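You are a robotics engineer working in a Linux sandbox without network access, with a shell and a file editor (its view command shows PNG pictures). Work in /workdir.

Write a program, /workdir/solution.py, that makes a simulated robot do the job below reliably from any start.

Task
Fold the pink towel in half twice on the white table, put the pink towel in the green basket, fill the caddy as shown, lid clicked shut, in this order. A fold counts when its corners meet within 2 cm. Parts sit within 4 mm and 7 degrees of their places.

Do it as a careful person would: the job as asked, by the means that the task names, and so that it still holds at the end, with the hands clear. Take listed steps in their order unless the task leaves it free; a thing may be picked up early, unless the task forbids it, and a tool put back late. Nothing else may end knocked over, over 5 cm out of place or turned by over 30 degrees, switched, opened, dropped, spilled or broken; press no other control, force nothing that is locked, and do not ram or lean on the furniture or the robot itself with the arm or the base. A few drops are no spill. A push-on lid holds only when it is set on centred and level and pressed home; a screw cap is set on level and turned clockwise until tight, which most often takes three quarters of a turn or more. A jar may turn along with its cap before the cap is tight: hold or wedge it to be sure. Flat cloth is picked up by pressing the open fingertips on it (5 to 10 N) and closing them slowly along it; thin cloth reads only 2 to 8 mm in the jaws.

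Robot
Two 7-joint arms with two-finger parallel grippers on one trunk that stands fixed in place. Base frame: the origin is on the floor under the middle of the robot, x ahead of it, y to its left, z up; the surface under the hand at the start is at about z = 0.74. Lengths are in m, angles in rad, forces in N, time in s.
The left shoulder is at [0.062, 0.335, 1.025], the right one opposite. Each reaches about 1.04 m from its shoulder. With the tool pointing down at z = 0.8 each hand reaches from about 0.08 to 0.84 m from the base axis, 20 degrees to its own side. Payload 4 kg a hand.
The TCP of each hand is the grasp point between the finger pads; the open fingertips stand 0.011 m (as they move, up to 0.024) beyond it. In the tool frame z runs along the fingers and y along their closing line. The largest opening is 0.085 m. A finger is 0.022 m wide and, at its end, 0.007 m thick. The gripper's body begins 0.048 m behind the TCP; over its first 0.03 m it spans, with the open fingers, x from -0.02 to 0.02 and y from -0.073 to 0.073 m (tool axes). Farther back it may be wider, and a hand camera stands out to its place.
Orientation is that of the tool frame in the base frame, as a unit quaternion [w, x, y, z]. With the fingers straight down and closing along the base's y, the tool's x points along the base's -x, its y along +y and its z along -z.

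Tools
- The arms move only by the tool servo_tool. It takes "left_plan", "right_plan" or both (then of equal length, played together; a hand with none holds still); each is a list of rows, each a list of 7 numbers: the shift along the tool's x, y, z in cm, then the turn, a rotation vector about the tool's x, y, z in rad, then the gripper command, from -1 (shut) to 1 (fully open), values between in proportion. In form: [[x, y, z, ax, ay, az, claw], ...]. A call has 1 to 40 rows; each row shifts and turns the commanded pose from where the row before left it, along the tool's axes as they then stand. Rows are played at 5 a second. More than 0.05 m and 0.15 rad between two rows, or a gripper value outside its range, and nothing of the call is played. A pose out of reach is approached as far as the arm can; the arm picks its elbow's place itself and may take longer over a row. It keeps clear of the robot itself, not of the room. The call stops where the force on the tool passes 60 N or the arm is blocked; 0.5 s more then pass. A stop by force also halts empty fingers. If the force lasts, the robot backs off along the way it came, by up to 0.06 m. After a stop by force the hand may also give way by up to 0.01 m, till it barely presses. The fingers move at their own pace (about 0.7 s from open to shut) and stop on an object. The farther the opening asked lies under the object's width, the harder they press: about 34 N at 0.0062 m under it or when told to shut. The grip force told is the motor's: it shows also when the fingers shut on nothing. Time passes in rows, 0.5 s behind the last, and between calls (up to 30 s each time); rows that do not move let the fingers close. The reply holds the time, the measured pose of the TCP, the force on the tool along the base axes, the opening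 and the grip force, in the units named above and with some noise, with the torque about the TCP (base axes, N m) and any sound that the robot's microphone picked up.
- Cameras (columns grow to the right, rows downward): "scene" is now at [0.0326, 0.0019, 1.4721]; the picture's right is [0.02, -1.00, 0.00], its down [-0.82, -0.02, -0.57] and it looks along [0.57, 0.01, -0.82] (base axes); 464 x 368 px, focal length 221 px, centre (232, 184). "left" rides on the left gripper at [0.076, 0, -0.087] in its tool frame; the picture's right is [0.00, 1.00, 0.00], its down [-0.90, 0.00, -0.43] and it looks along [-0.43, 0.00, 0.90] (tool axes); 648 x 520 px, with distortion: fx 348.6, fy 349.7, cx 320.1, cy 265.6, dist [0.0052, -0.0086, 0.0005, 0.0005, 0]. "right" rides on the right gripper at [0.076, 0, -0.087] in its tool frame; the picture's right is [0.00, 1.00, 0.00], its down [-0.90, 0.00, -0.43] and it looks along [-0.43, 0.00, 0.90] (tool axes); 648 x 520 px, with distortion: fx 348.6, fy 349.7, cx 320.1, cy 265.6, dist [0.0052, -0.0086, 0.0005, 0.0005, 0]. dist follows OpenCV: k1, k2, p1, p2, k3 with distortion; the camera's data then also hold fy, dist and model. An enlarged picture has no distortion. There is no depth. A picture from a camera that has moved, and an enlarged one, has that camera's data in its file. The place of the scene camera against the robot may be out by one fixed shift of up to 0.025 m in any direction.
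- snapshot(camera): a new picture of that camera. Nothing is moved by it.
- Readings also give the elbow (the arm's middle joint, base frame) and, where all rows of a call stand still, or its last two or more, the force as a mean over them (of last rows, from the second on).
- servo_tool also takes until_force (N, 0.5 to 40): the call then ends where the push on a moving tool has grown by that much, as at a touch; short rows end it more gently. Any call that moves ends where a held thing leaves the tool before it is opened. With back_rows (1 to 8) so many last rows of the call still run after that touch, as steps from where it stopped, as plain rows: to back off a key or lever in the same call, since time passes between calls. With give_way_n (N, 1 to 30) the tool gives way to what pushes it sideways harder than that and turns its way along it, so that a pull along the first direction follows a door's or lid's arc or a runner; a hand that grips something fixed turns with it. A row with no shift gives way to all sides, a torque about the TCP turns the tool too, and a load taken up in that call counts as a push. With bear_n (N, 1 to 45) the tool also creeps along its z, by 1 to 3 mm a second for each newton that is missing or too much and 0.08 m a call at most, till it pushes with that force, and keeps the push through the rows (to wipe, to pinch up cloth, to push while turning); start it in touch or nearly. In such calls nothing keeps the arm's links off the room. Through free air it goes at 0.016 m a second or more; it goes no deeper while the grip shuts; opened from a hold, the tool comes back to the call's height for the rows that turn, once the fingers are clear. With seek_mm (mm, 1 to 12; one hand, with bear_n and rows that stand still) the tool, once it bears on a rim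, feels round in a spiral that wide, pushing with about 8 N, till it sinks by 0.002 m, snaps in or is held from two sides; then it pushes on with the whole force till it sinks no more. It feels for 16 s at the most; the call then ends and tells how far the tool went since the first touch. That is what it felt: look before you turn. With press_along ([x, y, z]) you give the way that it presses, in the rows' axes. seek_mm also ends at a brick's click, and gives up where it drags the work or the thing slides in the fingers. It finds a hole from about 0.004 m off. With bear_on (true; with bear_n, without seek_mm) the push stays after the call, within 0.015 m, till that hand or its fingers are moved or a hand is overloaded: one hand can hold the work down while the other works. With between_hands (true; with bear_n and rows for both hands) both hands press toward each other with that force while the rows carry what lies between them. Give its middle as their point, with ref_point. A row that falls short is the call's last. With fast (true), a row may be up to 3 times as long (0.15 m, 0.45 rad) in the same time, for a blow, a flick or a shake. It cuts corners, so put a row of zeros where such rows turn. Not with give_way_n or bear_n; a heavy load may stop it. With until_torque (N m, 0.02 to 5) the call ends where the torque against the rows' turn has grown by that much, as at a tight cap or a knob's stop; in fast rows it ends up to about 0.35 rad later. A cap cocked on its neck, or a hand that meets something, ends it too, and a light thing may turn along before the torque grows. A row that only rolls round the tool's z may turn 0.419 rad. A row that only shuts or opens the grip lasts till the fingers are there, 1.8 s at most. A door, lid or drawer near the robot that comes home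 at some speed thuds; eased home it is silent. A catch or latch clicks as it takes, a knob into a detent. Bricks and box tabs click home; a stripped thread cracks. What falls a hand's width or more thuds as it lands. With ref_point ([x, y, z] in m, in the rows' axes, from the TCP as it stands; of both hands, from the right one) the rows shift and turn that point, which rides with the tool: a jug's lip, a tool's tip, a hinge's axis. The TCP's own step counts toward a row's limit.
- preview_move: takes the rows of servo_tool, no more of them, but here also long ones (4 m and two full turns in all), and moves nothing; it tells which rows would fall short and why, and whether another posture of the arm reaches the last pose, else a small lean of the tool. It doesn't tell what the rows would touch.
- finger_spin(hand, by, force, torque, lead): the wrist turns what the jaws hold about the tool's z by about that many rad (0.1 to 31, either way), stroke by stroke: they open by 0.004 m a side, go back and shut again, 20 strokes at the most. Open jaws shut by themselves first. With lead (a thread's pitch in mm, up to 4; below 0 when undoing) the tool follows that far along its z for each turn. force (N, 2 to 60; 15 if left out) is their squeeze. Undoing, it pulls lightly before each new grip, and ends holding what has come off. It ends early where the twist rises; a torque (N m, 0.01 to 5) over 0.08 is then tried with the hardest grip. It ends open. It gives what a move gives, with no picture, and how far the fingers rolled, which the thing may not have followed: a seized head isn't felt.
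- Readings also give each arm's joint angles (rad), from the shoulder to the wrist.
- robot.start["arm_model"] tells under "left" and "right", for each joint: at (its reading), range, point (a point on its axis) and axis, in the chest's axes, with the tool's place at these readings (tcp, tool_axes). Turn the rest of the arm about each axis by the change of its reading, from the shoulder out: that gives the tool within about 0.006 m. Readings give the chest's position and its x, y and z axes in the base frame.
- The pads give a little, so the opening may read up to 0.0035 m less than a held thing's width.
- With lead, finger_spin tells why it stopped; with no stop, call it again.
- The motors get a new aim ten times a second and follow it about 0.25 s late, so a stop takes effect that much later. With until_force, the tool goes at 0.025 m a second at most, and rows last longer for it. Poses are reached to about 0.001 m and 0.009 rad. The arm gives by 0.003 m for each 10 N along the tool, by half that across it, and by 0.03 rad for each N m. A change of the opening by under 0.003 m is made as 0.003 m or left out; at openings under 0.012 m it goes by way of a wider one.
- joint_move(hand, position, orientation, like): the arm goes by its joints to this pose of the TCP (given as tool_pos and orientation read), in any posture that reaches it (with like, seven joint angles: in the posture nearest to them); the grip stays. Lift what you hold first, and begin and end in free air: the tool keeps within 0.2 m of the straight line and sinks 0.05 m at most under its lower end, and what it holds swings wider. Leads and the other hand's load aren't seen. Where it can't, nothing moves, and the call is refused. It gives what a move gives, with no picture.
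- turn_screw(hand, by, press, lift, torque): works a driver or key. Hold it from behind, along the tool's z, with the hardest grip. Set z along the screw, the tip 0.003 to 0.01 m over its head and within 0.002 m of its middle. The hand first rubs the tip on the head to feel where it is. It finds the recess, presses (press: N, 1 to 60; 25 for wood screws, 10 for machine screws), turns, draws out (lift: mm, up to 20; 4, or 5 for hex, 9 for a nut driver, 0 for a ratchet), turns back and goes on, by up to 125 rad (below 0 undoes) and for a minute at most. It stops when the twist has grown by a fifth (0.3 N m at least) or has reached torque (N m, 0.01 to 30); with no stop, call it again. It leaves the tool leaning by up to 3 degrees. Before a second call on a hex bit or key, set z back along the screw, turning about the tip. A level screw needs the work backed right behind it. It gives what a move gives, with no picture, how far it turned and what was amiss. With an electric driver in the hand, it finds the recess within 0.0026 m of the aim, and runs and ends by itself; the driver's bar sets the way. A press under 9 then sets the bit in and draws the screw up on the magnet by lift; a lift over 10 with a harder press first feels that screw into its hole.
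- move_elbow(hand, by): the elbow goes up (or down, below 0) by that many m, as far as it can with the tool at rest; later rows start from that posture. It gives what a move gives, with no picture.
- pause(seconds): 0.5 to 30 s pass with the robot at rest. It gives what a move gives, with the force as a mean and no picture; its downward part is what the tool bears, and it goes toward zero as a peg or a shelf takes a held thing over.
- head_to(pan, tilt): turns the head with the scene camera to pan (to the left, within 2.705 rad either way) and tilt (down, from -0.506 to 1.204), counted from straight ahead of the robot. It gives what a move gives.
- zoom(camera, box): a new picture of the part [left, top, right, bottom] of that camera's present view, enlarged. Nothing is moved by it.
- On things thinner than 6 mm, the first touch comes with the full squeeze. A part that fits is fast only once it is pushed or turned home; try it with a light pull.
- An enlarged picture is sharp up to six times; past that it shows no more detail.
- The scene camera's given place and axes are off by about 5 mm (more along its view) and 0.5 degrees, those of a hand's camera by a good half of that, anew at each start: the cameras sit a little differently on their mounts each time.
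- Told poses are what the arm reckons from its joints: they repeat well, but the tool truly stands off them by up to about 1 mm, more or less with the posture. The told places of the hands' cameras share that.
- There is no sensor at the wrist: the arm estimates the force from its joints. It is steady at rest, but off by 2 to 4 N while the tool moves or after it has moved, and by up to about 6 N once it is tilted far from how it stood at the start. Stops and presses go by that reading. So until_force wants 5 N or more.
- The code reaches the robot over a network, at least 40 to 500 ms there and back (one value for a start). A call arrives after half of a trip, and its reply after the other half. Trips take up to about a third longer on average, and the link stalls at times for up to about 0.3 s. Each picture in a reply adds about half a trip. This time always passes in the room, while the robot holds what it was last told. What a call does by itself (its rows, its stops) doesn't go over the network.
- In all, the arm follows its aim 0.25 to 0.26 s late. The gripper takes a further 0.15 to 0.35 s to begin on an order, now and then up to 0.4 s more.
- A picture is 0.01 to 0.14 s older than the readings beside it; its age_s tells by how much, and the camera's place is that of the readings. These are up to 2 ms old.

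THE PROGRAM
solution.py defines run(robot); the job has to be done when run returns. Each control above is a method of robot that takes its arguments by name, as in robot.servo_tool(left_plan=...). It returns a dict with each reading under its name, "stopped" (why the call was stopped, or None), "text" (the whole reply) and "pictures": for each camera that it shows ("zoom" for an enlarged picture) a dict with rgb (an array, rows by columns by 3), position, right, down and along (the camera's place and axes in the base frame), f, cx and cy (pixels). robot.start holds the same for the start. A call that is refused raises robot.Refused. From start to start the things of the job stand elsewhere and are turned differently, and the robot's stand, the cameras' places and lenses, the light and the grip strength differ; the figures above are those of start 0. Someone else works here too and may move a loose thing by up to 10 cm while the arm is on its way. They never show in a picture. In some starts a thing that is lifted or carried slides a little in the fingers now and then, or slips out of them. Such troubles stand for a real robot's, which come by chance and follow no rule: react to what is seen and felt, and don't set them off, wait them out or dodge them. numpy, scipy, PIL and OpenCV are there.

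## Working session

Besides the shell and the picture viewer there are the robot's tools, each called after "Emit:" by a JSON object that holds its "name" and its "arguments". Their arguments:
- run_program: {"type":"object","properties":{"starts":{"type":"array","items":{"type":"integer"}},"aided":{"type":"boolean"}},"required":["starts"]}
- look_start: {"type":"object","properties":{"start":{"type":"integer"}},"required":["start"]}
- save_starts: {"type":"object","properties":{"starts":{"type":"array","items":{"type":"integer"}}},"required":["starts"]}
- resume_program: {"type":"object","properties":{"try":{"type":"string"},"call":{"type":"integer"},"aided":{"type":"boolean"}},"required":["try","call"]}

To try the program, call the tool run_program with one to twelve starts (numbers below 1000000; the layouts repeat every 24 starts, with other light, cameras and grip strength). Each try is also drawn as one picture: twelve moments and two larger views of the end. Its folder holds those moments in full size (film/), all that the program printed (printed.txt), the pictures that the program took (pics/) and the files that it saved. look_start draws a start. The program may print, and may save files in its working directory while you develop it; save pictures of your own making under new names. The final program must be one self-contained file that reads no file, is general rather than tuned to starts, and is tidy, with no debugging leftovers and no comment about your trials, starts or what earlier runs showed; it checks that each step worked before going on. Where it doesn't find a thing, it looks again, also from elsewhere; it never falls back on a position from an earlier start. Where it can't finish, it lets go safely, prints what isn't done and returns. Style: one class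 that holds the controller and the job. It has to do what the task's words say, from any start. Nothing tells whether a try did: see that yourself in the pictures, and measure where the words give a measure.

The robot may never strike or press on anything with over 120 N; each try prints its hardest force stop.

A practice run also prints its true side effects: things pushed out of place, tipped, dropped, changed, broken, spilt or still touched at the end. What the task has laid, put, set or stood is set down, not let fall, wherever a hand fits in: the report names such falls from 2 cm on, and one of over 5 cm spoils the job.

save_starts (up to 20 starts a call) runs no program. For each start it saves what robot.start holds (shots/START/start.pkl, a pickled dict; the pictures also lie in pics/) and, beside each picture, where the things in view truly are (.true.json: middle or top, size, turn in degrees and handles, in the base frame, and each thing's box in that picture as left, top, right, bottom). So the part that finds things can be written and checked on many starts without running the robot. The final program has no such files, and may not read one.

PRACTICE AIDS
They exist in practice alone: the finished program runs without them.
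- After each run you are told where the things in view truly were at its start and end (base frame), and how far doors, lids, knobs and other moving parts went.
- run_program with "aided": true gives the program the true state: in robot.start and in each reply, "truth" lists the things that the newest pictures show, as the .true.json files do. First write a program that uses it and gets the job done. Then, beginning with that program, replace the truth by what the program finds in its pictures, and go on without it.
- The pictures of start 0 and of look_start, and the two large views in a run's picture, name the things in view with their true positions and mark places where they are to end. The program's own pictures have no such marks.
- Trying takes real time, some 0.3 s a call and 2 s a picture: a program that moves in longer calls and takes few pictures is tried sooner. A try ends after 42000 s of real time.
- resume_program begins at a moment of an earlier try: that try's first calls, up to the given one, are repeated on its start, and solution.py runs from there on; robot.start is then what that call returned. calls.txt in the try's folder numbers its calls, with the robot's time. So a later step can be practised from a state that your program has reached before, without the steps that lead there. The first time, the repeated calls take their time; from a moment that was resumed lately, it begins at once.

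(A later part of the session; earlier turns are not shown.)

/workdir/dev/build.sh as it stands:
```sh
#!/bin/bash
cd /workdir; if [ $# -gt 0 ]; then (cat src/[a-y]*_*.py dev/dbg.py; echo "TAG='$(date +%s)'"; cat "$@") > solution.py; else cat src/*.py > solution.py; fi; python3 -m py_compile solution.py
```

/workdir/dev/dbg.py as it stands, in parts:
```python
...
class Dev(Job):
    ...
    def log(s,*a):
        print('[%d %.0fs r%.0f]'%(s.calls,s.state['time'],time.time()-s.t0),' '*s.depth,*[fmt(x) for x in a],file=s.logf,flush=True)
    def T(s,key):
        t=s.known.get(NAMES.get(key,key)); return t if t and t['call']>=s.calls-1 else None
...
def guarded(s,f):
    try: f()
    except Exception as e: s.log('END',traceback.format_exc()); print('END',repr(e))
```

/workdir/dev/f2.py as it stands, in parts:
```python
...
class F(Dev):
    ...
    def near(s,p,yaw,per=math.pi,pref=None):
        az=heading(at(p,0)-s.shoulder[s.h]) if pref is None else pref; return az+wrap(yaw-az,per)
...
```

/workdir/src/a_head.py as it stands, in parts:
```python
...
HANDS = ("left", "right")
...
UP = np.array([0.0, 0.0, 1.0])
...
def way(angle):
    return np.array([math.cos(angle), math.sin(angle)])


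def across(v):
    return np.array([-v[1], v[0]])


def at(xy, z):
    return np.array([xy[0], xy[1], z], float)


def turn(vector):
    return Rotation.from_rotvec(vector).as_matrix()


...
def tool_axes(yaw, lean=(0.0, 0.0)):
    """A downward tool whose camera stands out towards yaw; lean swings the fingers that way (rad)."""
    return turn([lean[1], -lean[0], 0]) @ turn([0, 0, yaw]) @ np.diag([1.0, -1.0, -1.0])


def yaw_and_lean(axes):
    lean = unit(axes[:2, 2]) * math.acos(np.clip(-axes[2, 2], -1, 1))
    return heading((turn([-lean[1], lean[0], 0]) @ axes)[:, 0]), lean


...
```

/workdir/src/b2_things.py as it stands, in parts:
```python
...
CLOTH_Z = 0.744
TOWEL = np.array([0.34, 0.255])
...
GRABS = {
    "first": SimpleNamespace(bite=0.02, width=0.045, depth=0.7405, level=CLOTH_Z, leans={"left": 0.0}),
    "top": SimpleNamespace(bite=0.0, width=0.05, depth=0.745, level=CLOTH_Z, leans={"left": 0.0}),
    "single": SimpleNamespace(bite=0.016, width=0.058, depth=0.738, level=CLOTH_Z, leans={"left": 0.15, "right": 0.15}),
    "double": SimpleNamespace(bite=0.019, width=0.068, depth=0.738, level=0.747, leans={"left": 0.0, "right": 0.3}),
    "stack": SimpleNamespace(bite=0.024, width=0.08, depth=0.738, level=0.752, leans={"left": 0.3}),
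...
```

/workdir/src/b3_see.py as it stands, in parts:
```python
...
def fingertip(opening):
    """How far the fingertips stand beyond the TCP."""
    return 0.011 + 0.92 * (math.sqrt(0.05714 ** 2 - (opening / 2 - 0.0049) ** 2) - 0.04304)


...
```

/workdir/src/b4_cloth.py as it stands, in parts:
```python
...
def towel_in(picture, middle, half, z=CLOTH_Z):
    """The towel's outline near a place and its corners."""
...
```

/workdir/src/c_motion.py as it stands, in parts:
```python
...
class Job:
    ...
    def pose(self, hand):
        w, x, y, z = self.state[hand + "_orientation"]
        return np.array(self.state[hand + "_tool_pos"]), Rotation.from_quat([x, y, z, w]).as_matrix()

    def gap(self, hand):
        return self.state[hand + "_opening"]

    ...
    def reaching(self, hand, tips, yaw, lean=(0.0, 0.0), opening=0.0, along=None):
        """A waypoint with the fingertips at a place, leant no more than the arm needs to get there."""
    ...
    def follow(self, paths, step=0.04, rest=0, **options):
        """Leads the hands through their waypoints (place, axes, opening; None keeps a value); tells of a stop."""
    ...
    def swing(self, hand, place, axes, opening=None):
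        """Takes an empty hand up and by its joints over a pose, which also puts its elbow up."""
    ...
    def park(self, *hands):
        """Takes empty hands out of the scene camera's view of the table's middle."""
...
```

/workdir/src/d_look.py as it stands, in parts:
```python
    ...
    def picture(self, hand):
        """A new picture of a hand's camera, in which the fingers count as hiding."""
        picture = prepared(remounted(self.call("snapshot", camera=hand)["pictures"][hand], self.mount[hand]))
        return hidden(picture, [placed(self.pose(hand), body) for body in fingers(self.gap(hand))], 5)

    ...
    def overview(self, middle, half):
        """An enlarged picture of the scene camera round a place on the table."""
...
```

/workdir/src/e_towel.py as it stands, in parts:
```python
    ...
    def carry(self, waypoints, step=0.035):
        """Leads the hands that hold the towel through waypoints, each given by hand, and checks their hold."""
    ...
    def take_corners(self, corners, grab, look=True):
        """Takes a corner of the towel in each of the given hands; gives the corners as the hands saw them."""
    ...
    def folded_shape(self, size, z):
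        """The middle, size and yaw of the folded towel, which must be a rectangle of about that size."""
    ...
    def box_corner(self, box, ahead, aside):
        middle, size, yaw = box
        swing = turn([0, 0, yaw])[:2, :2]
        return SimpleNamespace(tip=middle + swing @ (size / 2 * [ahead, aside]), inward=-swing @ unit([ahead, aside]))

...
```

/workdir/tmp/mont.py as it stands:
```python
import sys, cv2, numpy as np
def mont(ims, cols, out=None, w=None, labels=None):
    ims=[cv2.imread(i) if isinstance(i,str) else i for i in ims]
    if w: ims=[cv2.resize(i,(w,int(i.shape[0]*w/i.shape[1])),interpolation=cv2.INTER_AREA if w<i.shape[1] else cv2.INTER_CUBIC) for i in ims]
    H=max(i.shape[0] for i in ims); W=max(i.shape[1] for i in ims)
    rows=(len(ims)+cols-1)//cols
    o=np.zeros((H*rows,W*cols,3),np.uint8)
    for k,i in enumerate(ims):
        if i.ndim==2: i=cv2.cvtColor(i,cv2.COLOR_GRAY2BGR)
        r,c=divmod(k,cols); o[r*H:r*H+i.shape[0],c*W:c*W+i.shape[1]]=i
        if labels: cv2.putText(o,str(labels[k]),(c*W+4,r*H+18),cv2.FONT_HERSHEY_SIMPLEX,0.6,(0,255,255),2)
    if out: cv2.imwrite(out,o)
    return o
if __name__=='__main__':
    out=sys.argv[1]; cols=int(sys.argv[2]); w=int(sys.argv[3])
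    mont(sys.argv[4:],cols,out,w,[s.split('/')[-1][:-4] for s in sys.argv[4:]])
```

```bash
cd /workdir && cat > tmp/tl.sh <<'EOF'
#!/bin/bash
# towel log: tl.sh run from to
awk -v a=$2 -v b=$3 '{n=substr($1,2)+0; if(n>=a&&n<=b)print}' runs/$1/log.txt | grep -v -e best_grip -e 'seen caddy' -e still_there -e gather | sed -E 's/ r[0-9]+\]/]/; s/inward=\[[^]]*\] //g; s/(flaw=0\.[0-9]{4})[0-9]*/\1/g; s/  +/ /g; s/ open [0-9.]+ top/ top/' | awk '{k=$0; sub(/^\[[^]]*\]/,"",k); if(!(k in S)||k!~/TOWEL/)print; S[k]=1}' | cut -c1-${4:-190}
EOF
chmod +x tmp/tl.sh; tmp/tl.sh 026_start9 44 125
```

```text
[45 110s] spread_out
[47 116s] > move_elbow left hand out of reach, approached as far as the arm can: row 1
[47 116s] carry (0.0044) ([0.5158 0.281 0.9301])
[48 116s] TOWEL [0.511 -0.021 0.749] [0.503 0.141 0.744] [0.517 0.3 0.941] [0.546 0.206 0.748] top 0.943
[48 116s] trail (<tip=[0.5142 -0.0206] angle=1.63 flaw=0.0003> <tip=[0.6124 0.0472] angle=2.235 flaw=0.0003>)
[51 122s] seen_anew right [0.5142 -0.0206] -> <tip=[0.5119 -0.0235] angle=1.562 flaw=0.0002>
[54 140s] take_corners {right:<tip=[0.5119 -0.0235] angle=1.562 flaw=0.0002>} gaps (0.0044) ([0.5172 -0.0039 0.7423])
[56 148s] > move_elbow left hand out of reach, approached as far as the arm can: row 1
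[56 148s] carry (0.0044 0.0044) ([0.6545 0.269 0.7902] [0.654 -0.1181 0.7875])
[57 148s] TOWEL [0.655 -0.13 0.81] [0.499 0.027 0.752] [0.655 0.289 0.799] [0.499 0.137 0.745] top 0.81
[57 148s] upper_corner (right <tip=[0.4988 0.1405] angle=1.606 flaw=0.0002>)
[57 148s] let_go right
[63 162s] TOWEL [0.693 -0.13 0.755] [0.499 0.029 0.752] [0.655 0.289 0.799] [0.498 0.137 0.745] top 0.806
[63 162s] seen_anew right [0.4988 0.1405] -> <tip=[0.4961 0.1355] angle=1.573 flaw=0.0002>
[66 171s] take_corners {right:<tip=[0.4961 0.1355] angle=1.573 flaw=0.0002>} gaps (0.008) ([0.5161 0.1327 0.7422])
[66 171s] hang_and_lay 0.2211
[67 178s] carry (0.0044 0.0092) ([0.6788 0.1383 0.8384] [0.678 -0.0756 0.8347])
[68 178s] TOWEL [0.443 -0.081 0.743] [0.464 0.176 0.752] [0.665 0.154 0.846] [0.672 -0.082 0.85] top 0.853
[68 178s] near_corners {left:<tip=[0.4663 0.1841] angle=1.652 flaw=0.0004> right:<tip=[0.4426 -0.0785] angle=1.57 flaw=0.0003>}
[69 180s] carry (0.0044 0.0095) ([0.6952 0.1401 0.7905] [0.6944 -0.076 0.79])
[69 180s] let_go left right
[71 182s] first_fold
[73 184s] TOWEL [0.446 -0.082 0.743] [0.462 0.176 0.752] [0.696 0.176 0.758] [0.689 -0.076 0.755] top 0.758
[73 184s] near_corners {left:<tip=[0.464 0.1831] angle=1.661 flaw=0.0002> right:<tip=[0.4462 -0.0796] angle=1.582 flaw=0.0002>}
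[77 195s] seen_anew left [0.464 0.1831] -> <tip=[0.4602 0.1785] angle=1.565 flaw=0.0002>
[78 195s] seen_anew right [0.4462 -0.0796] -> <tip=[0.4482 -0.0836] angle=1.571 flaw=5.03e-31>
[81 204s] take_corners {left:<tip=[0.4602 0.1785] angle=1.565 flaw=0.0002> right:<tip=[0.4482 -0.0836] angle=1.571 flaw=5.03e-31>} gaps (0.0041 0.0065) ([0.4723 0.1544 0.7416] [0.4634 -0.059
[81 204s] hang_and_lay 0.2143
[82 211s] carry (0.0041 0.0065) ([0.6794 0.1402 0.8343] [0.6789 -0.0752 0.8333])
[83 211s] TOWEL [0.666 -0.091 0.833] [0.668 0.153 0.836] [0.454 0.147 0.743] [0.475 -0.111 0.743] top 0.849
[83 211s] near_corners {left:<tip=[0.4527 0.1484] angle=1.557 flaw=0.0002> right:<tip=[0.4741 -0.115] angle=1.576 flaw=0.0002>}
[84 214s] carry (0.0041 0.0065) ([0.5344 0.1309 0.8149] [0.5524 -0.0848 0.8142])
[85 214s] TOWEL [0.541 -0.101 0.814] [0.522 0.142 0.818] [0.454 0.147 0.743] [0.475 -0.111 0.743] top 0.831
[85 214s] near_corners {left:<tip=[0.4527 0.1489] angle=1.546 flaw=0.0002> right:<tip=[0.4742 -0.1153] angle=1.559 flaw=0.0002>}
[86 216s] carry (0.0041 0.0065) ([0.4647 0.1236 0.7545] [0.4817 -0.0903 0.7544])
[86 216s] let_go left right
[88 219s] second_fold
[92 224s] TOWEL [0.468 -0.102 0.755] [0.454 0.141 0.751] [0.454 0.147 0.743] [0.475 -0.111 0.743] top 0.77
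[92 224s] folded_shape ([0.5454 0.0217] [0.1794 0.2624] 0.06053)
[96 234s] seen_anew left [0.6429 -0.1038] -> <tip=[0.627 -0.0979] angle=1.509 flaw=0.0002>
[97 234s] seen_anew right [0.4638 -0.1147] -> <tip=[0.4678 -0.1077] angle=1.419 flaw=0.0016>
[100 245s] take_corners {left:<tip=[0.627 -0.0979] angle=1.509 flaw=0.0002> right:<tip=[0.4678 -0.1077] angle=1.419 flaw=0.0016>} gaps (0.0068 0.0071) ([0.6042 -0.086 0.7397] [0.4977 -0.0901
[101 249s] carry (0.0068 0.0071) ([0.5916 0.1186 0.7689] [0.4841 0.1153 0.7719])
[107 260s] TOWEL [0.451 0.2 0.755] [0.442 0.132 0.749] [0.443 0.134 0.743] [0.453 0.182 0.755] top 0.774
[107 260s] !! folded_shape RuntimeError('the fold is not even')
[107 260s] hang_anew
[107 260s] let_go right
[110 264s] let_go left
[114 268s] lift_anywhere A
[118 278s] > servo_tool stopped in row 8 (left hand): the force on the tool changed by as much as was asked; the commanded pose now li
[119 283s] take_corners {left:<tip=[0.5381 0.125] inward=[0 -1]>} gaps (0.006) ([0.5392 0.126 0.7545])
[120 287s] carry (0.0056) ([0.4767 0.2532 1.188])
[121 292s] carry (0.0056) ([0.5148 0.204 0.8])
[122 292s] TOWEL [0.514 0.118 0.746] [0.466 0.068 0.743] [0.446 0.051 0.743] [0.434 0.222 0.787] top 0.817
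[122 292s] trail (<tip=[0.5254 0.0474] angle=1.989 flaw=0.0023> <tip=[0.4449 0.0492] angle=1.589 flaw=0.0003> <tip=[0.5771 0.0569] angle=1.991 flaw=0.0011>)
[122 292s] let_go left
[124 295s] lift_towel [0.5362 0.0472]
```

```bash
cd /workdir && ls runs/026_start9/my | grep png | tr '\n' ' '; for k in 9 0; do grep -B3 -A1 '!! folded_shape' runs/026_start$k/log.txt | grep -e TOWEL -e '!!' | cut -c1-170; done
```

```text
004_turn_head.png 006_turn_head.png 008_find_basket.png 010_find_parts.png 012_find_parts.png 014_turn_head.png 017_lift_towel.png 020_seen_anew.png 028_locate.png 032_close_in.png 035_close_in.png 048_trail.png 051_seen_anew.png 057_upper_corner.png 063_seen_anew.png 068_near_corners.png 073_near_corners.png 077_seen_anew.png 078_seen_anew.png 083_near_corners.png 085_near_corners.png 092_folded_shape.png 096_seen_anew.png 097_seen_anew.png 107_folded_shape.png 114_hang_anew.png 122_trail.png 127_lift_towel.png 130_seen_anew.png 138_trail.png 141_seen_anew.png 147_upper_corner.png 153_seen_anew.png 158_near_corners.png 163_near_corners.png 167_seen_anew.png 168_seen_anew.png 173_near_corners.png 175_near_corners.png 182_folded_shape.png 186_seen_anew.png 187_seen_anew.png 197_folded_shape.png 204_hang_anew.png 212_trail.png 217_lift_towel.png 220_seen_anew.png 227_trail.png 230_seen_anew.png 235_upper_corner.png 241_seen_anew.png 246_near_corners.png 251_near_corners.png 255_seen_anew.png 256_seen_anew.png 261_near_corners.png 263_near_corners.png 270_folded_shape.png 274_seen_anew.png 275_seen_anew.png 285_folded_shape.png [107 260s r1589]   TOWEL [0.451 0.2 0.755] [0.442 0.132 0.749] [0.443 0.134 0.743] [0.453 0.182 0.755] open 0.31 top 0.774
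[107 260s r1589]  !! folded_shape RuntimeError('the fold is not even')
[197 471s r3262]   TOWEL [0.455 0.199 0.775] [0.446 0.16 0.744] [0.447 0.159 0.75] [0.451 0.201 0.77] open 0.28 top 0.797
[197 471s r3262]  !! folded_shape RuntimeError('the fold is not even')
[285 693s r5127]   TOWEL [0.449 0.201 0.752] [0.45 0.131 0.749] [0.447 0.13 0.743] [0.449 0.162 0.747] open 0.32 top 0.779
[285 693s r5127]  !! folded_shape RuntimeError('the fold is not even')
[129 322s r2322]    TOWEL [0.456 -0.139 0.753] [0.457 0.033 0.769] [0.479 0.108 0.743] [0.452 -0.15 0.743] open 0.48 top 0.775
[129 322s r2322]   !! folded_shape RuntimeError('the fold is not even')
[129 322s r2322]  !! second_fold RuntimeError('the fold is not even')
```

```bash
cd /workdir && cd runs/026_start9/my && python3 ../../../tmp/mont.py ../../../tmp/m.png 4 400 063*.png 068*.png 085*.png 092*.png 096*.png 097*.png 107*.png 182*.png 197*.png 270*.png 285*.png ../../026_start0/my/129*.png; cd ../../..; tmp/tl.sh 026_start9 170 200 | grep -e TOWEL -e carry -e folded; tmp/tl.sh 026_start9 260 290 | grep -e TOWEL -e carry -e folded
```

```text
[172 423s] carry (0.0044 0.0041) ([0.6789 0.14 0.8333] [0.6795 -0.0736 0.8333])
[173 423s] TOWEL [0.453 -0.1 0.743] [0.45 0.159 0.746] [0.663 0.154 0.843] [0.667 -0.085 0.832] top 0.848
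[174 425s] carry (0.0044 0.0041) ([0.5313 0.1389 0.8154] [0.5318 -0.0757 0.816])
[175 425s] TOWEL [0.453 -0.1 0.743] [0.45 0.159 0.746] [0.516 0.153 0.826] [0.519 -0.087 0.815] top 0.831
[176 427s] carry (0.0044 0.0041) ([0.4613 0.1383 0.7547] [0.4631 -0.0757 0.755])
[182 437s] TOWEL [0.453 -0.1 0.743] [0.448 0.159 0.746] [0.449 0.152 0.766] [0.451 -0.088 0.749] top 0.768
[182 437s] folded_shape ([0.5338 0.0297] [0.177 0.2624] 0.008547)
[191 459s] carry (0.0077 0.0068) ([0.5848 0.1222 0.771] [0.4762 0.1243 0.7735])
[197 471s] TOWEL [0.455 0.199 0.775] [0.446 0.16 0.744] [0.447 0.159 0.75] [0.451 0.201 0.77] top 0.797
[197 471s] !! folded_shape RuntimeError('the fold is not even')
[260 644s] carry (0.0041 0.006) ([0.68 0.1406 0.8322] [0.6803 -0.0762 0.8334])
[261 644s] TOWEL [0.668 -0.09 0.833] [0.668 0.153 0.838] [0.45 0.146 0.744] [0.471 -0.111 0.744] top 0.846
[262 647s] carry (0.0041 0.006) ([0.5316 0.1304 0.8164] [0.5484 -0.0852 0.8152])
[263 647s] TOWEL [0.538 -0.1 0.816] [0.519 0.142 0.822] [0.45 0.146 0.744] [0.471 -0.111 0.744] top 0.83
[264 649s] carry (0.0041 0.006) ([0.4627 0.1241 0.7557] [0.4797 -0.0908 0.7556])
[270 658s] TOWEL [0.466 -0.102 0.756] [0.453 0.143 0.75] [0.448 0.145 0.744] [0.469 -0.112 0.744] top 0.768
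[270 658s] folded_shape ([0.5411 0.0209] [0.1793 0.2633] 0.05791)
[279 682s] carry (0.0083 0.0071) ([0.5868 0.1175 0.7698] [0.4823 0.1131 0.7727])
[285 693s] TOWEL [0.449 0.201 0.752] [0.45 0.131 0.749] [0.447 0.13 0.743] [0.449 0.162 0.747] top 0.779
[285 693s] !! folded_shape RuntimeError('the fold is not even')
```

View /workdir/tmp/m.png

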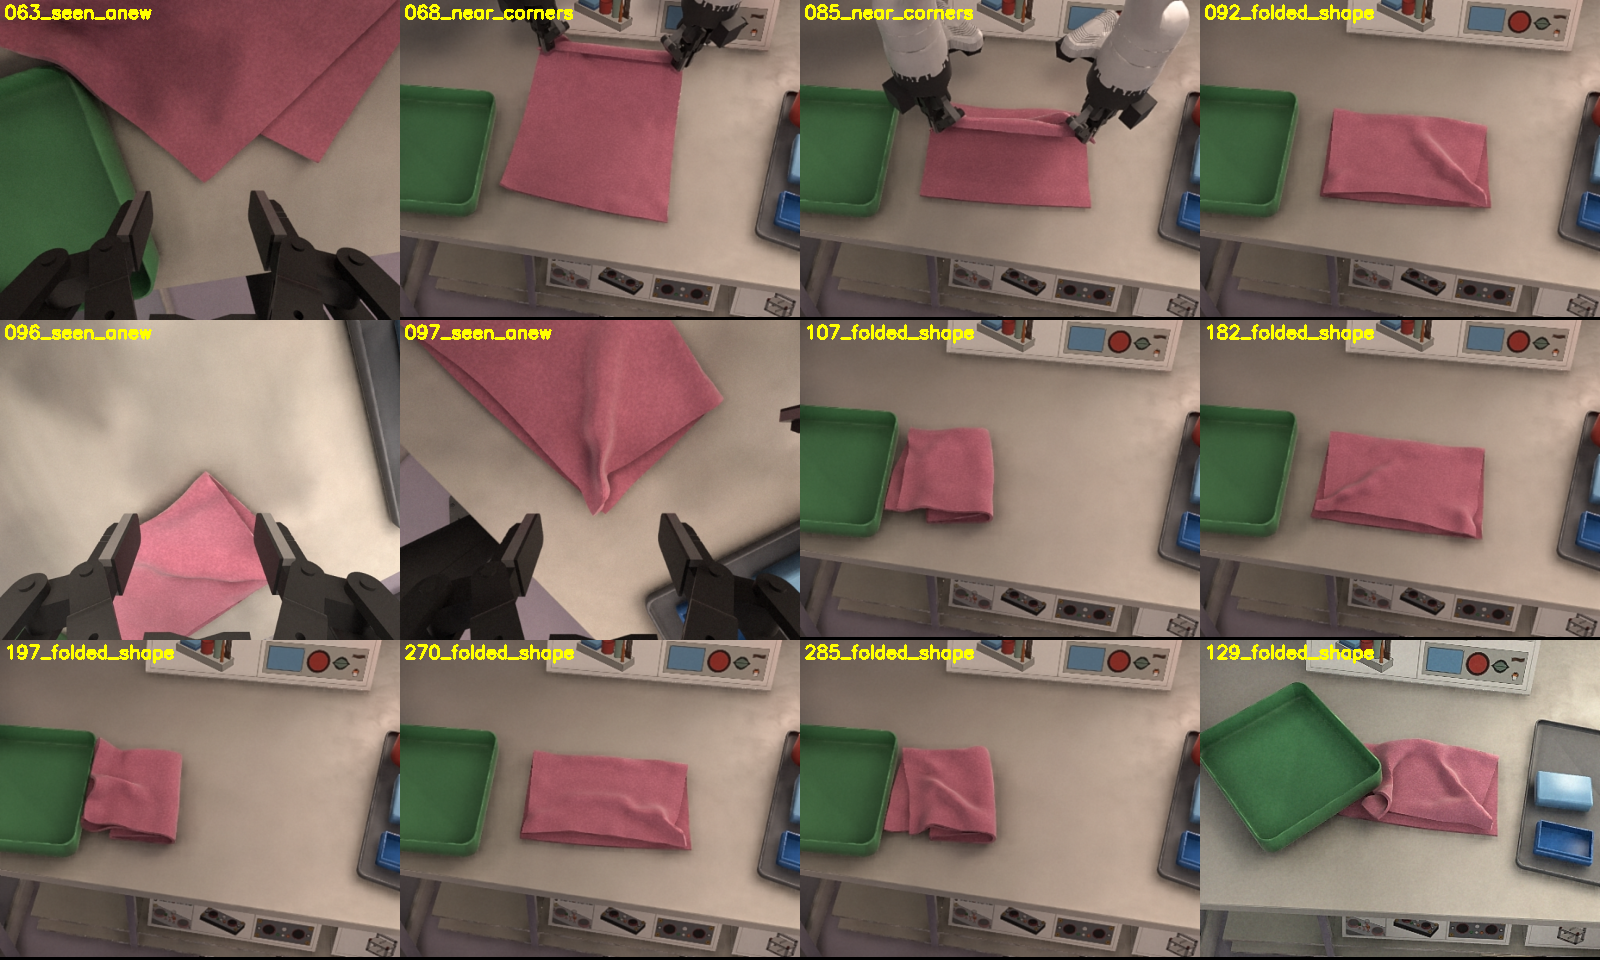

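```bash
cd /workdir
ls dev runs | tr '\n' ' '; for r in 010 011 012 013 014 018 019 020 021 022 023; do for d in runs/${r}_start9; do echo "== $d"; grep -v -e '^\s*$' $d/log.txt 2>/dev/null | cut -c1-170 | tail -7; done; done | head -100
```

```text
dev: build.sh cl.py cl2.py dbg.py e1.py e2.py e3.py e4.py e5.py e6.py e7.py e8.py e9.py f1.py f2.py g1.py g2.py h1.py h2.py lib.py mk.sh  runs: 003_start1 004_start19 005_start0 005_start13 005_start19 005_start21 006_start21 007_start115 007_start139 007_start163 007_start187 007_start19 007_start43 007_start67 007_start91 008_start1 008_start11 008_start16 008_start20 008_start5 008_start9 009_start1 009_start115 009_start139 009_start163 009_start18 009_start187 009_start20 009_start211 009_start235 009_start259 009_start9 009_start91 010_start9 011_start9 012_start9 013_start9 014_start9 015_start0 015_start10 015_start12 015_start13 015_start19 015_start2 015_start21 015_start5 016_start19 016_start24 016_start26 016_start34 016_start36 016_start43 016_start45 016_start5 017_start13 018_start9 019_start9 020_start9 021_start9 022_start9 023_start9 024_start0 024_start13 024_start18 024_start19 024_start20 024_start23 024_start5 024_start9 025_start0 026_start0 026_start1 026_start13 026_start18 026_start20 026_start23 026_start5 026_start9 == runs/010_start9
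[31 201s r639]   > servo_tool ['the left upper arm leant on something, up to 77 N', 'hardest press of base, trunk or arm so far: 76 N', 'stops so far: 2', 'stopped in row
[31 201s r639] inb l [0.4494, 0.3108, 0.9171] F [1.9, 0.2, -0.7] gap 0.0056 16.7 elb [0.28 0.43 1.37] q7 1.187
[32 203s r647]   > servo_tool ['hardest press of base, trunk or arm so far: 76 N', 'stops so far: 2']
[32 203s r647] opened l [0.4495, 0.3103, 0.9193] F [-0.1, 0.9, -1.1] gap 0.0556 0.1 elb [0.28 0.43 1.37] q7 1.187
[33 205s r650]   > servo_tool ['hardest press of base, trunk or arm so far: 76 N', 'stops so far: 2']
[35 208s r657]   > servo_tool ['hardest press of base, trunk or arm so far: 76 N', 'stops so far: 2']
[36 208s r658] ERR3 [[0.468, 0.371, 0.747], [0.514, 0.346, 0.751], [0.55, 0.105, 0.743], [0.38, 0.134, 0.743]] 0.27838103383671814
== runs/011_start9
[31 196s r174]   > servo_tool ['the left upper arm leant on something, up to 63 N', 'hardest press of base, trunk or arm so far: 68 N', 'stops so far: 5', 'stopped in row
[31 196s r174] inb l [0.4505, 0.2392, 0.9411] F [1.2, 0.2, -0.5] gap 0.0 22.2 elb [0.32 0.43 1.34] q7 0.955
[32 197s r177]   > servo_tool ['hardest press of base, trunk or arm so far: 68 N', 'stops so far: 5']
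[32 197s r177] opened l [0.4505, 0.2392, 0.943] F [-0.9, 0.5, -0.6] gap 0.0553 0.2 elb [0.32 0.43 1.34] q7 0.956
[33 199s r179]   > servo_tool ['hardest press of base, trunk or arm so far: 68 N', 'stops so far: 5']
[35 203s r186]   > servo_tool ['hardest press of base, trunk or arm so far: 68 N', 'stops so far: 5']
[36 203s r188] ERR3 [[0.405, 0.035, 0.75], [0.501, 0.033, 0.743], [0.444, -0.021, 0.743], [0.42, -0.035, 0.747]] 0.10583477689304213
== runs/012_start9
[7 161s r51] closed r [0.4154, -0.1013, 0.7666] F [3.2, -1.9, 7.5] gap 0.006 16.5 elb [ 0.3  -0.24  1.36] q7 0.389
[10 163s r73] up l [0.4273, 0.1333, 0.8226] F [-1.8, 0.2, -0.6] gap 0.0041 28.0 elb [0.26 0.23 1.38] q7 0.286
[10 163s r73] up r [0.4239, -0.101, 0.8236] F [3.4, 0.3, 0.2] gap 0.006 16.8 elb [ 0.25 -0.27  1.4 ] q7 0.384
[11 163s r76] up [[0.422, -0.103, 0.826], [0.427, 0.133, 0.815], [0.426, 0.134, 0.801], [0.415, -0.109, 0.806]] open 0.4 top 0.826
[15 168s r114] opened l [0.4166, 0.1333, 0.772] F [-0.4, -1.1, -1.3] gap 0.0503 0.1 elb [0.29 0.21 1.36] q7 0.267
[15 168s r114] opened r [0.4137, -0.1007, 0.7732] F [2.3, -2.0, 1.4] gap 0.0496 0.0 elb [ 0.29 -0.25  1.37] q7 0.38
[19 169s r123] rel [[0.393, -0.102, 0.758], [0.401, 0.138, 0.76], [0.397, 0.132, 0.743], [0.389, -0.112, 0.746]] open 0.5 top 0.76
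== runs/013_start9
[7 172s r130] closed r [0.436, -0.0872, 0.7715] F [1.4, -0.2, 6.5] gap 0.0088 11.3 elb [ 0.29 -0.19  1.34] q7 -2.107
[10 173s r151] up l [0.4284, 0.1311, 0.8291] F [0.5, -2.1, -2.4] gap 0.0071 2.9 elb [0.26 0.23 1.38] q7 -1.269
[10 173s r151] up r [0.4444, -0.0888, 0.8291] F [1.4, 0.1, 1.8] gap 0.0068 6.3 elb [ 0.27 -0.2   1.37] q7 -2.093
[11 173s r153] up [[0.442, -0.105, 0.817], [0.426, 0.131, 0.819], [0.393, 0.151, 0.743], [0.384, -0.105, 0.743]] open 0.51 top 0.821
[15 178s r188] opened l [0.4186, 0.1318, 0.7786] F [-0.5, -0.1, -0.8] gap 0.05 0.1 elb [0.28 0.21 1.36] q7 -1.278
[15 178s r188] opened r [0.435, -0.0894, 0.7785] F [1.1, -0.4, 2.3] gap 0.05 0.0 elb [ 0.29 -0.18  1.35] q7 -2.105
[19 179s r199] rel [[0.378, -0.101, 0.754], [0.395, 0.147, 0.754], [0.394, 0.15, 0.743], [0.378, -0.103, 0.743]] open 0.51 top 0.755
== runs/014_start9
[26 202s r294] closed l [0.512, 0.0741, 0.7671] F [-1.2, -0.9, 6.4] gap 0.0104 25.8 elb [0.33 0.24 1.34] q7 0.309
[28 206s r329] mid l [0.5088, 0.2055, 0.9995] F [-0.9, -0.8, -1.9] gap 0.0092 22.7 elb [0.16 0.28 1.43] q7 -0.757
[29 206s r331] carry [[0.501, 0.206, 1.03], [0.504, 0.206, 0.973], [0.473, 0.195, 0.98], [0.488, 0.195, 1.006]] open 0.14 top 1.03
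[30 208s r349] top l [0.5876, 0.3995, 0.9813] F [1.2, 0.2, -1.2] gap 0.0092 22.3 elb [0.24 0.29 1.4 ] q7 -0.745
[31 212s r373] inb l [0.4607, 0.2695, 0.7783] F [0.0, 1.1, -0.3] gap 0.0092 21.0 elb [0.27 0.18 1.36] q7 -1.21
[32 213s r382] opened l [0.4605, 0.2696, 0.7803] F [-1.7, 0.5, 0.6] gap 0.05 0.0 elb [0.27 0.18 1.36] q7 -1.206
[37 217s r397] ERR3 [[0.428, 0.268, 0.773], [0.46, 0.266, 0.75], [0.442, 0.232, 0.747], [0.429, 0.257, 0.766]] 0.046561786907291285 0.03862641583165594
== runs/018_start9
[12 175s r152] folded l [0.4218, 0.1335, 0.7988] F [3.2, -0.2, -0.7] gap 0.0036 27.6 elb [0.22 0.14 1.37] q7 -1.759
[12 175s r152] folded r [0.559, 0.1354, 0.7984] F [-3.5, -2.0, 0.7] gap 0.0077 26.3 elb [ 0.39 -0.12  1.18] q7 1.765
[13 175s r156] held [[0.42, 0.132, 0.782], [0.415, 0.132, 0.751], [0.409, 0.139, 0.743], [0.413, 0.126, 0.776]] open 0.23 top 0.799
[16 178s r180] opened [[0.419, 0.179, 0.794], [0.414, 0.131, 0.749], [0.409, 0.138, 0.743], [0.414, 0.153, 0.789]] open 0.28 top 0.799
[19 182s r194]   > servo_tool ['right hand out of reach, approached as far as the arm can: row 2 (row 2: joint 4 at its end (1 is at the shoulder); short by 0.026 m and 0
[20 182s r195] fold2 [[0.419, 0.183, 0.795], [0.414, 0.131, 0.749], [0.409, 0.138, 0.743], [0.405, 0.184, 0.78]] open 0.28 top 0.8
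[20 182s r195] ERR2 0.06960603422117943 0.05375872022286243
== runs/019_start9
[12 175s r151] folded r [0.5588, 0.0324, 0.8563] F [-2.5, -1.3, 1.2] gap 0.0071 27.3 elb [ 0.38 -0.08  1.11] q7 1.656
[13 175s r155] held [[0.419, 0.035, 0.842], [0.417, 0.127, 0.756], [0.411, 0.136, 0.743], [0.414, 0.029, 0.843]] open 0.26 top 0.85
[16 178s r177] opened [[0.412, 0.03, 0.789], [0.417, 0.127, 0.756], [0.411, 0.136, 0.743], [0.405, 0.016, 0.788]] open 0.28 top 0.811
[17 179s r180]   > servo_tool ['right hand out of reach, approached as far as the arm can: row 1 (row 1: joint 6 at its end (1 is at the shoulder); short by 0.017 m and 0
[19 180s r184]   > servo_tool ['right hand out of reach, approached as far as the arm can: row 1 (row 1: joint 4, 6 at its end (1 is at the shoulder); short by 0.031 m an
[20 180s r185] fold2 [[0.412, 0.03, 0.789], [0.417, 0.127, 0.756], [0.411, 0.136, 0.743], [0.405, 0.016, 0.788]] open 0.28 top 0.811
[20 180s r185] ERR2 0.1283004286820586 0.12014990636700472
== runs/020_start9
[12 176s r167] folded r [0.5567, 0.1092, 0.8238] F [-5.1, 0.4, 2.1] gap 0.0071 27.3 elb [ 0.4  -0.09  1.11] q7 3.054
[13 176s r171] held [[0.423, 0.12, 0.802], [0.417, 0.127, 0.756], [0.411, 0.136, 0.743], [0.419, 0.124, 0.8]] open 0.2 top 0.824
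[16 179s r192] opened [[0.421, 0.116, 0.8], [0.417, 0.127, 0.756], [0.411, 0.136, 0.743], [0.418, 0.123, 0.798]] open 0.2 top 0.82
[17 180s r201]   > servo_tool ['right hand out of reach, approached as far as the arm can: row 1 (row 1: joint 7 at its end (1 is at the shoulder); short by 0.009 m and 0
[19 182s r210]   > servo_tool ['right hand out of reach, approached as far as the arm can: row 1 (row 1: joint 7 at its end (1 is at the shoulder); short by 0.027 m and 0
[20 182s r211] fold2 [[0.412, 0.087, 0.787], [0.415, 0.129, 0.75], [0.411, 0.136, 0.743], [0.405, 0.114, 0.786]] open 0.23 top 0.791
[20 182s r211] ERR2 0.06586349520030048 0.049010203019371396
== runs/021_start9
[13 173s r122] folded r [0.5613, 0.0061, 0.8555] F [-0.9, -1.7, 1.1] gap 0.0068 14.9 elb [ 0.42 -0.14  1.11] q7 1.653
[14 173s r124] held [[0.42, 0.031, 0.841], [0.415, 0.13, 0.756], [0.409, 0.139, 0.743], [0.412, 0.023, 0.844]] open 0.31 top 0.847
[17 175s r141] opened [[0.422, 0.073, 0.758], [0.415, 0.13, 0.756], [0.409, 0.139, 0.743], [0.402, 0.037, 0.762]] open 0.36 top 0.793
[18 176s r143]   > servo_tool ['right hand out of reach, approached as far as the arm can: row 1 (row 1: joint 6 at its end (1 is at the shoulder); short by 0.014 m and 0
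[20 178s r148]   > servo_tool ['right hand out of reach, approached as far as the arm can: row 1 (row 1: joint 6 at its end (1 is at the shoulder); short by 0.025 m and 0
[21 178s r149] fold2 [[0.422, 0.073, 0.758], [0.415, 0.13, 0.756], [0.409, 0.139, 0.743], [0.402, 0.037, 0.762]] open 0.36 top 0.793
[21 178s r149] ERR2 0.10399038417084534 0.1022399139279763
== runs/022_start9
[25 218s r596] pin2 [[0.503, 0.043, 0.768], [0.42, 0.026, 0.752], [0.406, 0.031, 0.743], [0.518, 0.09, 0.759]] open 0.23 top 0.784
[27 222s r633] back [[0.643, -0.095, 0.747], [0.593, -0.015, 0.748], [0.579, -0.016, 0.743], [0.656, 0.079, 0.856]] open 0.3 top 0.88
[29 225s r658] held2 [[0.599, -0.117, 0.745], [0.577, -0.023, 0.747], [0.563, -0.019, 0.743], [0.58, 0.017, 0.779]] open 0.29 top 0.789
[30 227s r678] opened l [0.6, -0.0304, 0.7927] F [0.5, 0.0, -1.0] gap 0.0496 0.0 elb [0.34 0.17 1.29] q7 0.278
[30 227s r678] opened r [0.6014, -0.1652, 0.7905] F [2.5, -2.0, -0.1] gap 0.0503 0.1 elb [ 0.35 -0.31  1.33] q7 0.682
[34 231s r701] fold2 [[0.599, -0.114, 0.745], [0.58, -0.02, 0.748], [0.566, -0.016, 0.743], [0.577, -0.057, 0.749]] open 0.32 top 0.793
[34 231s r701] ERR2 0.10342630226397927 0.10340696301506974
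== runs/023_start9
[12 180s r210] laid [[0.688, 0.091, 0.784], [0.553, 0.082, 0.743], [0.498, 0.056, 0.745], [0.687, 0.093, 0.781]] open 0.41 top 0.803
[12 180s r210] free [0.5255 0.069 ] [ 0.5225 -0.0135]
[14 183s r243] held2 [[0.532, 0.058, 0.77], [0.571, 0.081, 0.743], [0.512, 0.068, 0.745], [0.53, 0.06, 0.767]] open 0.26 top 0.79
[15 185s r260] opened l [0.5377, 0.054, 0.7883] F [0.4, 0.7, -1.7] gap 0.05 0.0 elb [0.32 0.23 1.34] q7 0.312
[15 185s r260] opened r [0.5371, -0.0814, 0.7888] F [2.5, -2.4, 1.5] gap 0.0503 0.2 elb [ 0.31 -0.22  1.34] q7 0.689
[19 189s r277] fold2 [[0.522, 0.052, 0.758], [0.571, 0.081, 0.743], [0.512, 0.068, 0.745], [0.524, 0.064, 0.753]] open 0.27 top 0.785
[19 189s r277] ERR2 0.060448325038829596 0.060415229867972806
```

```bash
cd /workdir && grep -e mark_lane -e find_basket runs/026_start9/log.txt | cut -c1-150; grep -A6 'lift_towel' runs/026_start9/log.txt | grep seen_anew | head -1 | cut -c1-150; cat > dev/h3.py <<'EOF'
RUN=int(os.getcwd().split('/')[-1].split('_')[0]) if os.getcwd().split('/')[-1][:3].isdigit() else 0
def run(robot):
    s=Dev(robot); s.log('cwd',os.getcwd(),RUN)
    s.lane=SimpleNamespace(left=.2035,right=-.205,front=.395,middle=np.array([.545,.0335])); s.basket=(np.array([.505,.336]),np.array([.218,.247]),.07); s.scene_shift=np.array([.003,.006])
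    def state(tag):
        o,cs=towel_in(s.overview(s.lane.middle+[0,.04],0.17),s.lane.middle,0.3,0.755); K=np.array(s.T('pink towel')['own_corners'])
        q=(o-box[0])@turn([0,0,box[2]])[:2,:2]; near=q[(q[:,0]>-.07)&(q[:,0]<-.04)]; far=q[(q[:,0]>.04)&(q[:,0]<.07)]
        s.log(tag,'near',near[:,1].min(),near[:,1].max(),'far',far[:,1].min(),far[:,1].max(),'SPREAD',max(np.linalg.norm((a-b)[:2]) for a in K for b in K))
    def A(end,h,hend):
        s.facing = {"left": math.pi, "right": 0.0}
        s.take_corners({"left": s.box_corner(box, 1, -1), "right": s.box_corner(box, -1, -1)}, GRABS["double"])
        flip(end,h,hend)
    def B(end,h,hend,w=0.055,out=0.01):
        over=across(way(box[2])); f=way(box[2]); G={}
        for hand,a in (('left',1),('right',-1)):
            c=s.box_corner(box,a,-1).tip+(0.006 if a>0 else 0)*over
            tips=at(c-a*0.024*f+(w/2-out)*over,0.739+0.003*(a<0)); axes=tool_axes(box[2]+(a<0)*math.pi,0.07*over+(0.3*f if a<0 else 0))
            G[hand]=(tips-fingertip(w)*axes[:,2],axes,w)
            s.swing(hand,G[hand][0]+at(0.05*a*f,0.09),axes)
        s.follow({k:[(g[0]+0.09*UP,g[1],w),(g[0]+0.035*UP,g[1],w)] for k,g in G.items()})
        s.follow({k:[g] for k,g in G.items()},step=0.005,until_force=14)
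        st={k:s.pose(k) for k in G}; ops=[*np.arange(w-0.005,0.011,-0.005),0.,0.,0.]; P={k:[] for k in G}
        for k,(pl,ax) in st.items():
            for lag,o in zip([w,w]+ops,ops): P[k].append((pl-(fingertip(lag)-fingertip(w))*ax[:,2]+at(over*(0.35*(w-lag)+1e-4*len(P[k])),0),None,o))
        s.follow(P,rest=2); s.log('gaps',[s.gap(k) for k in G],[s.tips(k) for k in G]); s.picture('right'); state('pinched')
        flip(end,h,hend)
    def flip(end,h,hend):
        starts = {hand: (s.tips(hand), *yaw_and_lean(s.pose(hand)[1])) for hand in HANDS}
        over = across(way(box[2]))
        s.carry([{hand: s.reaching(hand, tips + at(along * over, up), yaw, lean) for hand, (tips, yaw, lean) in starts.items()}
                    for along, up in ((0.012, 0.6*h), (0.05, h), (0.1, 0.95*h), (end - 0.015, hend+0.006), (end, hend))], 0.02)
        state('held')
        s.follow({hand: [(s.pose(hand)[0] + 0.002 * UP, None, 0.045)] for hand in HANDS}, rest=2)
        state('open')
        s.follow({hand: [s.reaching(hand, s.tips(hand) + at(along * over, up), *starts[hand][1:], 0.045) for along, up in ((0.0, 0.03), (0.0, 0.08))] for hand in HANDS}, step=0.015)
        s.park(*HANDS); state('end')
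    box=s.folded_shape(TOWEL * [0.5, 1], CLOTH_Z + 0.004)[0]; state('start')
    V=[lambda:A(0.151,0.058,0.036),lambda:B(0.158,0.07,0.03)]
    guarded(s,V[(RUN-27)%len(V)])
EOF
dev/build.sh dev/h3.py
```

```text
[8 22s r40]   find_basket ([0.505 0.3338] [0.2195 0.2492] 0.06657) (0.505 0.333 0.76)
[12 30s r55]   mark_lane 0.2022 -0.2061 0.3952 [0.5452 0.0322]
[20 48s r86]    seen_anew left [0.4618 -0.1635] -> <tip=[0.4637 -0.1545] inward=[0.1473 0.9891] angle=1.468 flaw=0.0001193>
```

Emit:
{"name": "resume_program", "arguments": {"try": "026_start9", "call": 92, "aided": true}}

```text
start 9: the program ran to its end; ended at 260 s after 20 calls; force stops 0; side effects: none; picture: runs/027_start9/film.png
truly, at the start (base frame, m): pink towel middle [0.523, -0.013, 0.76], its own corners [[0.555, -0.006, 0.743], [0.455, 0.068, 0.746], [0.465, -0.153, 0.743], [0.629, -0.038, 0.806]], 37% lying open; white table top [0.78, -0.31, 0.74], turned -90.0 degrees; green basket top [0.505, 0.333, 0.744], turned -86.0 degrees; wash caddy middle [0.641, -0.076, 0.758], turned -145.0 degrees; blue soap dish middle [0.481, -0.28, 0.754], turned -103.0 degrees; yellow soap middle [0.456, -0.39, 0.757], turned -103.0 degrees; red tooth mug middle [0.676, -0.297, 0.788], turned -130.0 degrees; toothpaste tube middle [0.674, -0.391, 0.806], turned -39.0 degrees; wooden comb middle [0.6, -0.425, 0.819], turned -103.0 degrees; orange toothbrush middle [0.649, -0.452, 0.833], turned -103.0 degrees; soap dish lid middle [0.578, -0.294, 0.755], turned 168.0 degrees; grey toiletries tray middle [0.561, -0.355, 0.762], turned -103.0 degrees; green basket middle [0.505, 0.333, 0.76], turned -86.0 degrees
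truly, at the end (base frame, m): pink towel middle [0.534, 0.083, 0.753], its own corners [[0.447, 0.148, 0.746], [0.442, 0.114, 0.749], [0.442, 0.116, 0.743], [0.451, 0.132, 0.763]], 28% lying open; white table top [0.78, -0.31, 0.74], turned -90.0 degrees; green basket top [0.505, 0.333, 0.744], turned -86.0 degrees; wash caddy middle [0.466, -0.698, 0.758], turned -90.0 degrees; blue soap dish middle [0.481, -0.28, 0.754], turned -103.0 degrees; yellow soap middle [0.456, -0.39, 0.757], turned -103.0 degrees; red tooth mug middle [0.676, -0.297, 0.788], turned -130.0 degrees; toothpaste tube middle [0.674, -0.391, 0.806], turned -39.0 degrees; wooden comb middle [0.6, -0.425, 0.819], turned -103.0 degrees; orange toothbrush middle [0.649, -0.452, 0.833], turned -103.0 degrees; soap dish lid middle [0.578, -0.294, 0.755], turned 168.0 degrees; green basket middle [0.505, 0.333, 0.76], turned -86.0 degrees; grey toiletries tray middle [0.561, -0.355, 0.762], turned -103.0 degrees
```

Emit:
{"name": "resume_program", "arguments": {"try": "026_start9", "call": 92, "aided": true}}

```text
start 9: the program ran to its end; ended at 253 s after 12 calls; force stops 0; side effects: hand towel is still touched; picture: runs/028_start9/film.png
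truly, at the start (base frame, m): pink towel middle [0.523, -0.013, 0.76], its own corners [[0.555, -0.006, 0.743], [0.455, 0.068, 0.746], [0.465, -0.153, 0.743], [0.629, -0.038, 0.806]], 37% lying open; white table top [0.78, -0.31, 0.74], turned -90.0 degrees; green basket top [0.505, 0.333, 0.744], turned -86.0 degrees; wash caddy middle [0.641, -0.076, 0.758], turned -145.0 degrees; blue soap dish middle [0.481, -0.28, 0.754], turned -103.0 degrees; yellow soap middle [0.456, -0.39, 0.757], turned -103.0 degrees; red tooth mug middle [0.676, -0.297, 0.788], turned -130.0 degrees; toothpaste tube middle [0.674, -0.391, 0.806], turned -39.0 degrees; wooden comb middle [0.6, -0.425, 0.819], turned -103.0 degrees; orange toothbrush middle [0.649, -0.452, 0.833], turned -103.0 degrees; soap dish lid middle [0.578, -0.294, 0.755], turned 168.0 degrees; grey toiletries tray middle [0.561, -0.355, 0.762], turned -103.0 degrees; green basket middle [0.505, 0.333, 0.76], turned -86.0 degrees
truly, at the end (base frame, m): pink towel middle [0.538, 0.081, 0.756], its own corners [[0.454, 0.079, 0.798], [0.452, 0.141, 0.75], [0.452, 0.146, 0.743], [0.462, 0.081, 0.769]], 27% lying open; green basket top [0.505, 0.333, 0.744], turned -86.0 degrees; blue soap dish middle [0.481, -0.28, 0.754], turned -103.0 degrees; yellow soap middle [0.456, -0.39, 0.757], turned -103.0 degrees; soap dish lid middle [0.578, -0.294, 0.755], turned 168.0 degrees; green basket middle [0.505, 0.333, 0.76], turned -86.0 degrees; wash caddy leaflet middle [0.92, -0.036, 0.873], turned -88.0 degrees
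END ValueError('zero-size array to reduction operation minimum which has no identity')
```

```bash
cd /workdir && for r in 027 028; do tmp/tl.sh ${r}_start9 0 99 | grep -v -e seen_anew -e '^ *File' -e '^ *[~^a-z]' | head -22; done; python3 tmp/mont.py tmp/m.png 4 400 $(ls runs/027_start9/my/*state.png | tail -3) runs/028_start9/my/*B.png  $(ls runs/028_start9/my/*state.png | tail -2)
```

```text
[1 225s] cwd /workdir/runs/027_start9 27
[2 225s] TOWEL [0.468 -0.102 0.755] [0.454 0.141 0.751] [0.454 0.147 0.743] [0.475 -0.111 0.743] top 0.77
[2 225s] folded_shape ([0.5475 0.023] [0.1801 0.2624] 0.06033)
[3 225s] start near -0.1297 0.1299 far -0.1299 0.1299 SPREAD 0.2589
[11 244s] take_corners {left:<tip=[0.6275 -0.0979] angle=1.51 flaw=0.0002> right:<tip=[0.4671 -0.1079] angle=1.391 flaw=0.0015>} gaps (0.0071 0.0077) ([0.6045 -0.0858 0.74] [0.4971 -0.0908 0
[12 246s] carry (0.0071 0.0077) ([0.5943 0.0647 0.7736] [0.4871 0.0605 0.7767])
[13 246s] TOWEL [0.468 0.045 0.802] [0.442 0.114 0.749] [0.442 0.116 0.743] [0.469 0.048 0.775] top 0.813
[13 246s] held near -0.01249 0.1093 far 0.05641 0.1224 SPREAD 0.07561
[15 248s] TOWEL [0.477 0.122 0.815] [0.442 0.114 0.749] [0.442 0.116 0.743] [0.529 0.051 0.774] top 0.815
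[15 248s] open near -0.01449 0.1101 far 0.05535 0.1303 SPREAD 0.1086
[20 260s] TOWEL [0.447 0.148 0.746] [0.442 0.114 0.749] [0.442 0.116 0.743] [0.451 0.132 0.763] top 0.775
[20 260s] end near -0.01449 0.1356 far -0.002971 0.1313 SPREAD 0.03437
[1 225s] cwd /workdir/runs/028_start9 28
[2 225s] TOWEL [0.468 -0.102 0.755] [0.454 0.141 0.751] [0.454 0.147 0.743] [0.475 -0.111 0.743] top 0.77
[2 225s] folded_shape ([0.5475 0.0231] [0.18 0.2624] 0.06033)
[3 225s] start near -0.1297 0.1299 far -0.1299 0.1298 SPREAD 0.2589
[8 247s] gaps (0.008 0.0083) ([0.6192 -0.064 0.7442] [0.4888 -0.0745 0.7466])
[9 247s] TOWEL [0.465 -0.078 0.773] [0.455 0.132 0.75] [0.455 0.137 0.743] [0.474 -0.078 0.744] top 0.778
[10 247s] pinched near -0.08052 0.1198 far -0.1062 0.1192 SPREAD 0.2158
[11 252s] carry (0.008 0.0077) ([0.6086 0.0976 0.7685] [0.4773 0.0833 0.771])
[12 252s] TOWEL [0.454 0.079 0.798] [0.452 0.141 0.75] [0.452 0.146 0.743] [0.462 0.081 0.769] top 0.802
[12 252s] END Traceback (most recent call last):
 V=[lambda:A(0.151,0.058,0.036),lambda:B(0.158,0.07,0.03)]
ValueError: zero-size array to reduction operation minimum which has no identity
```

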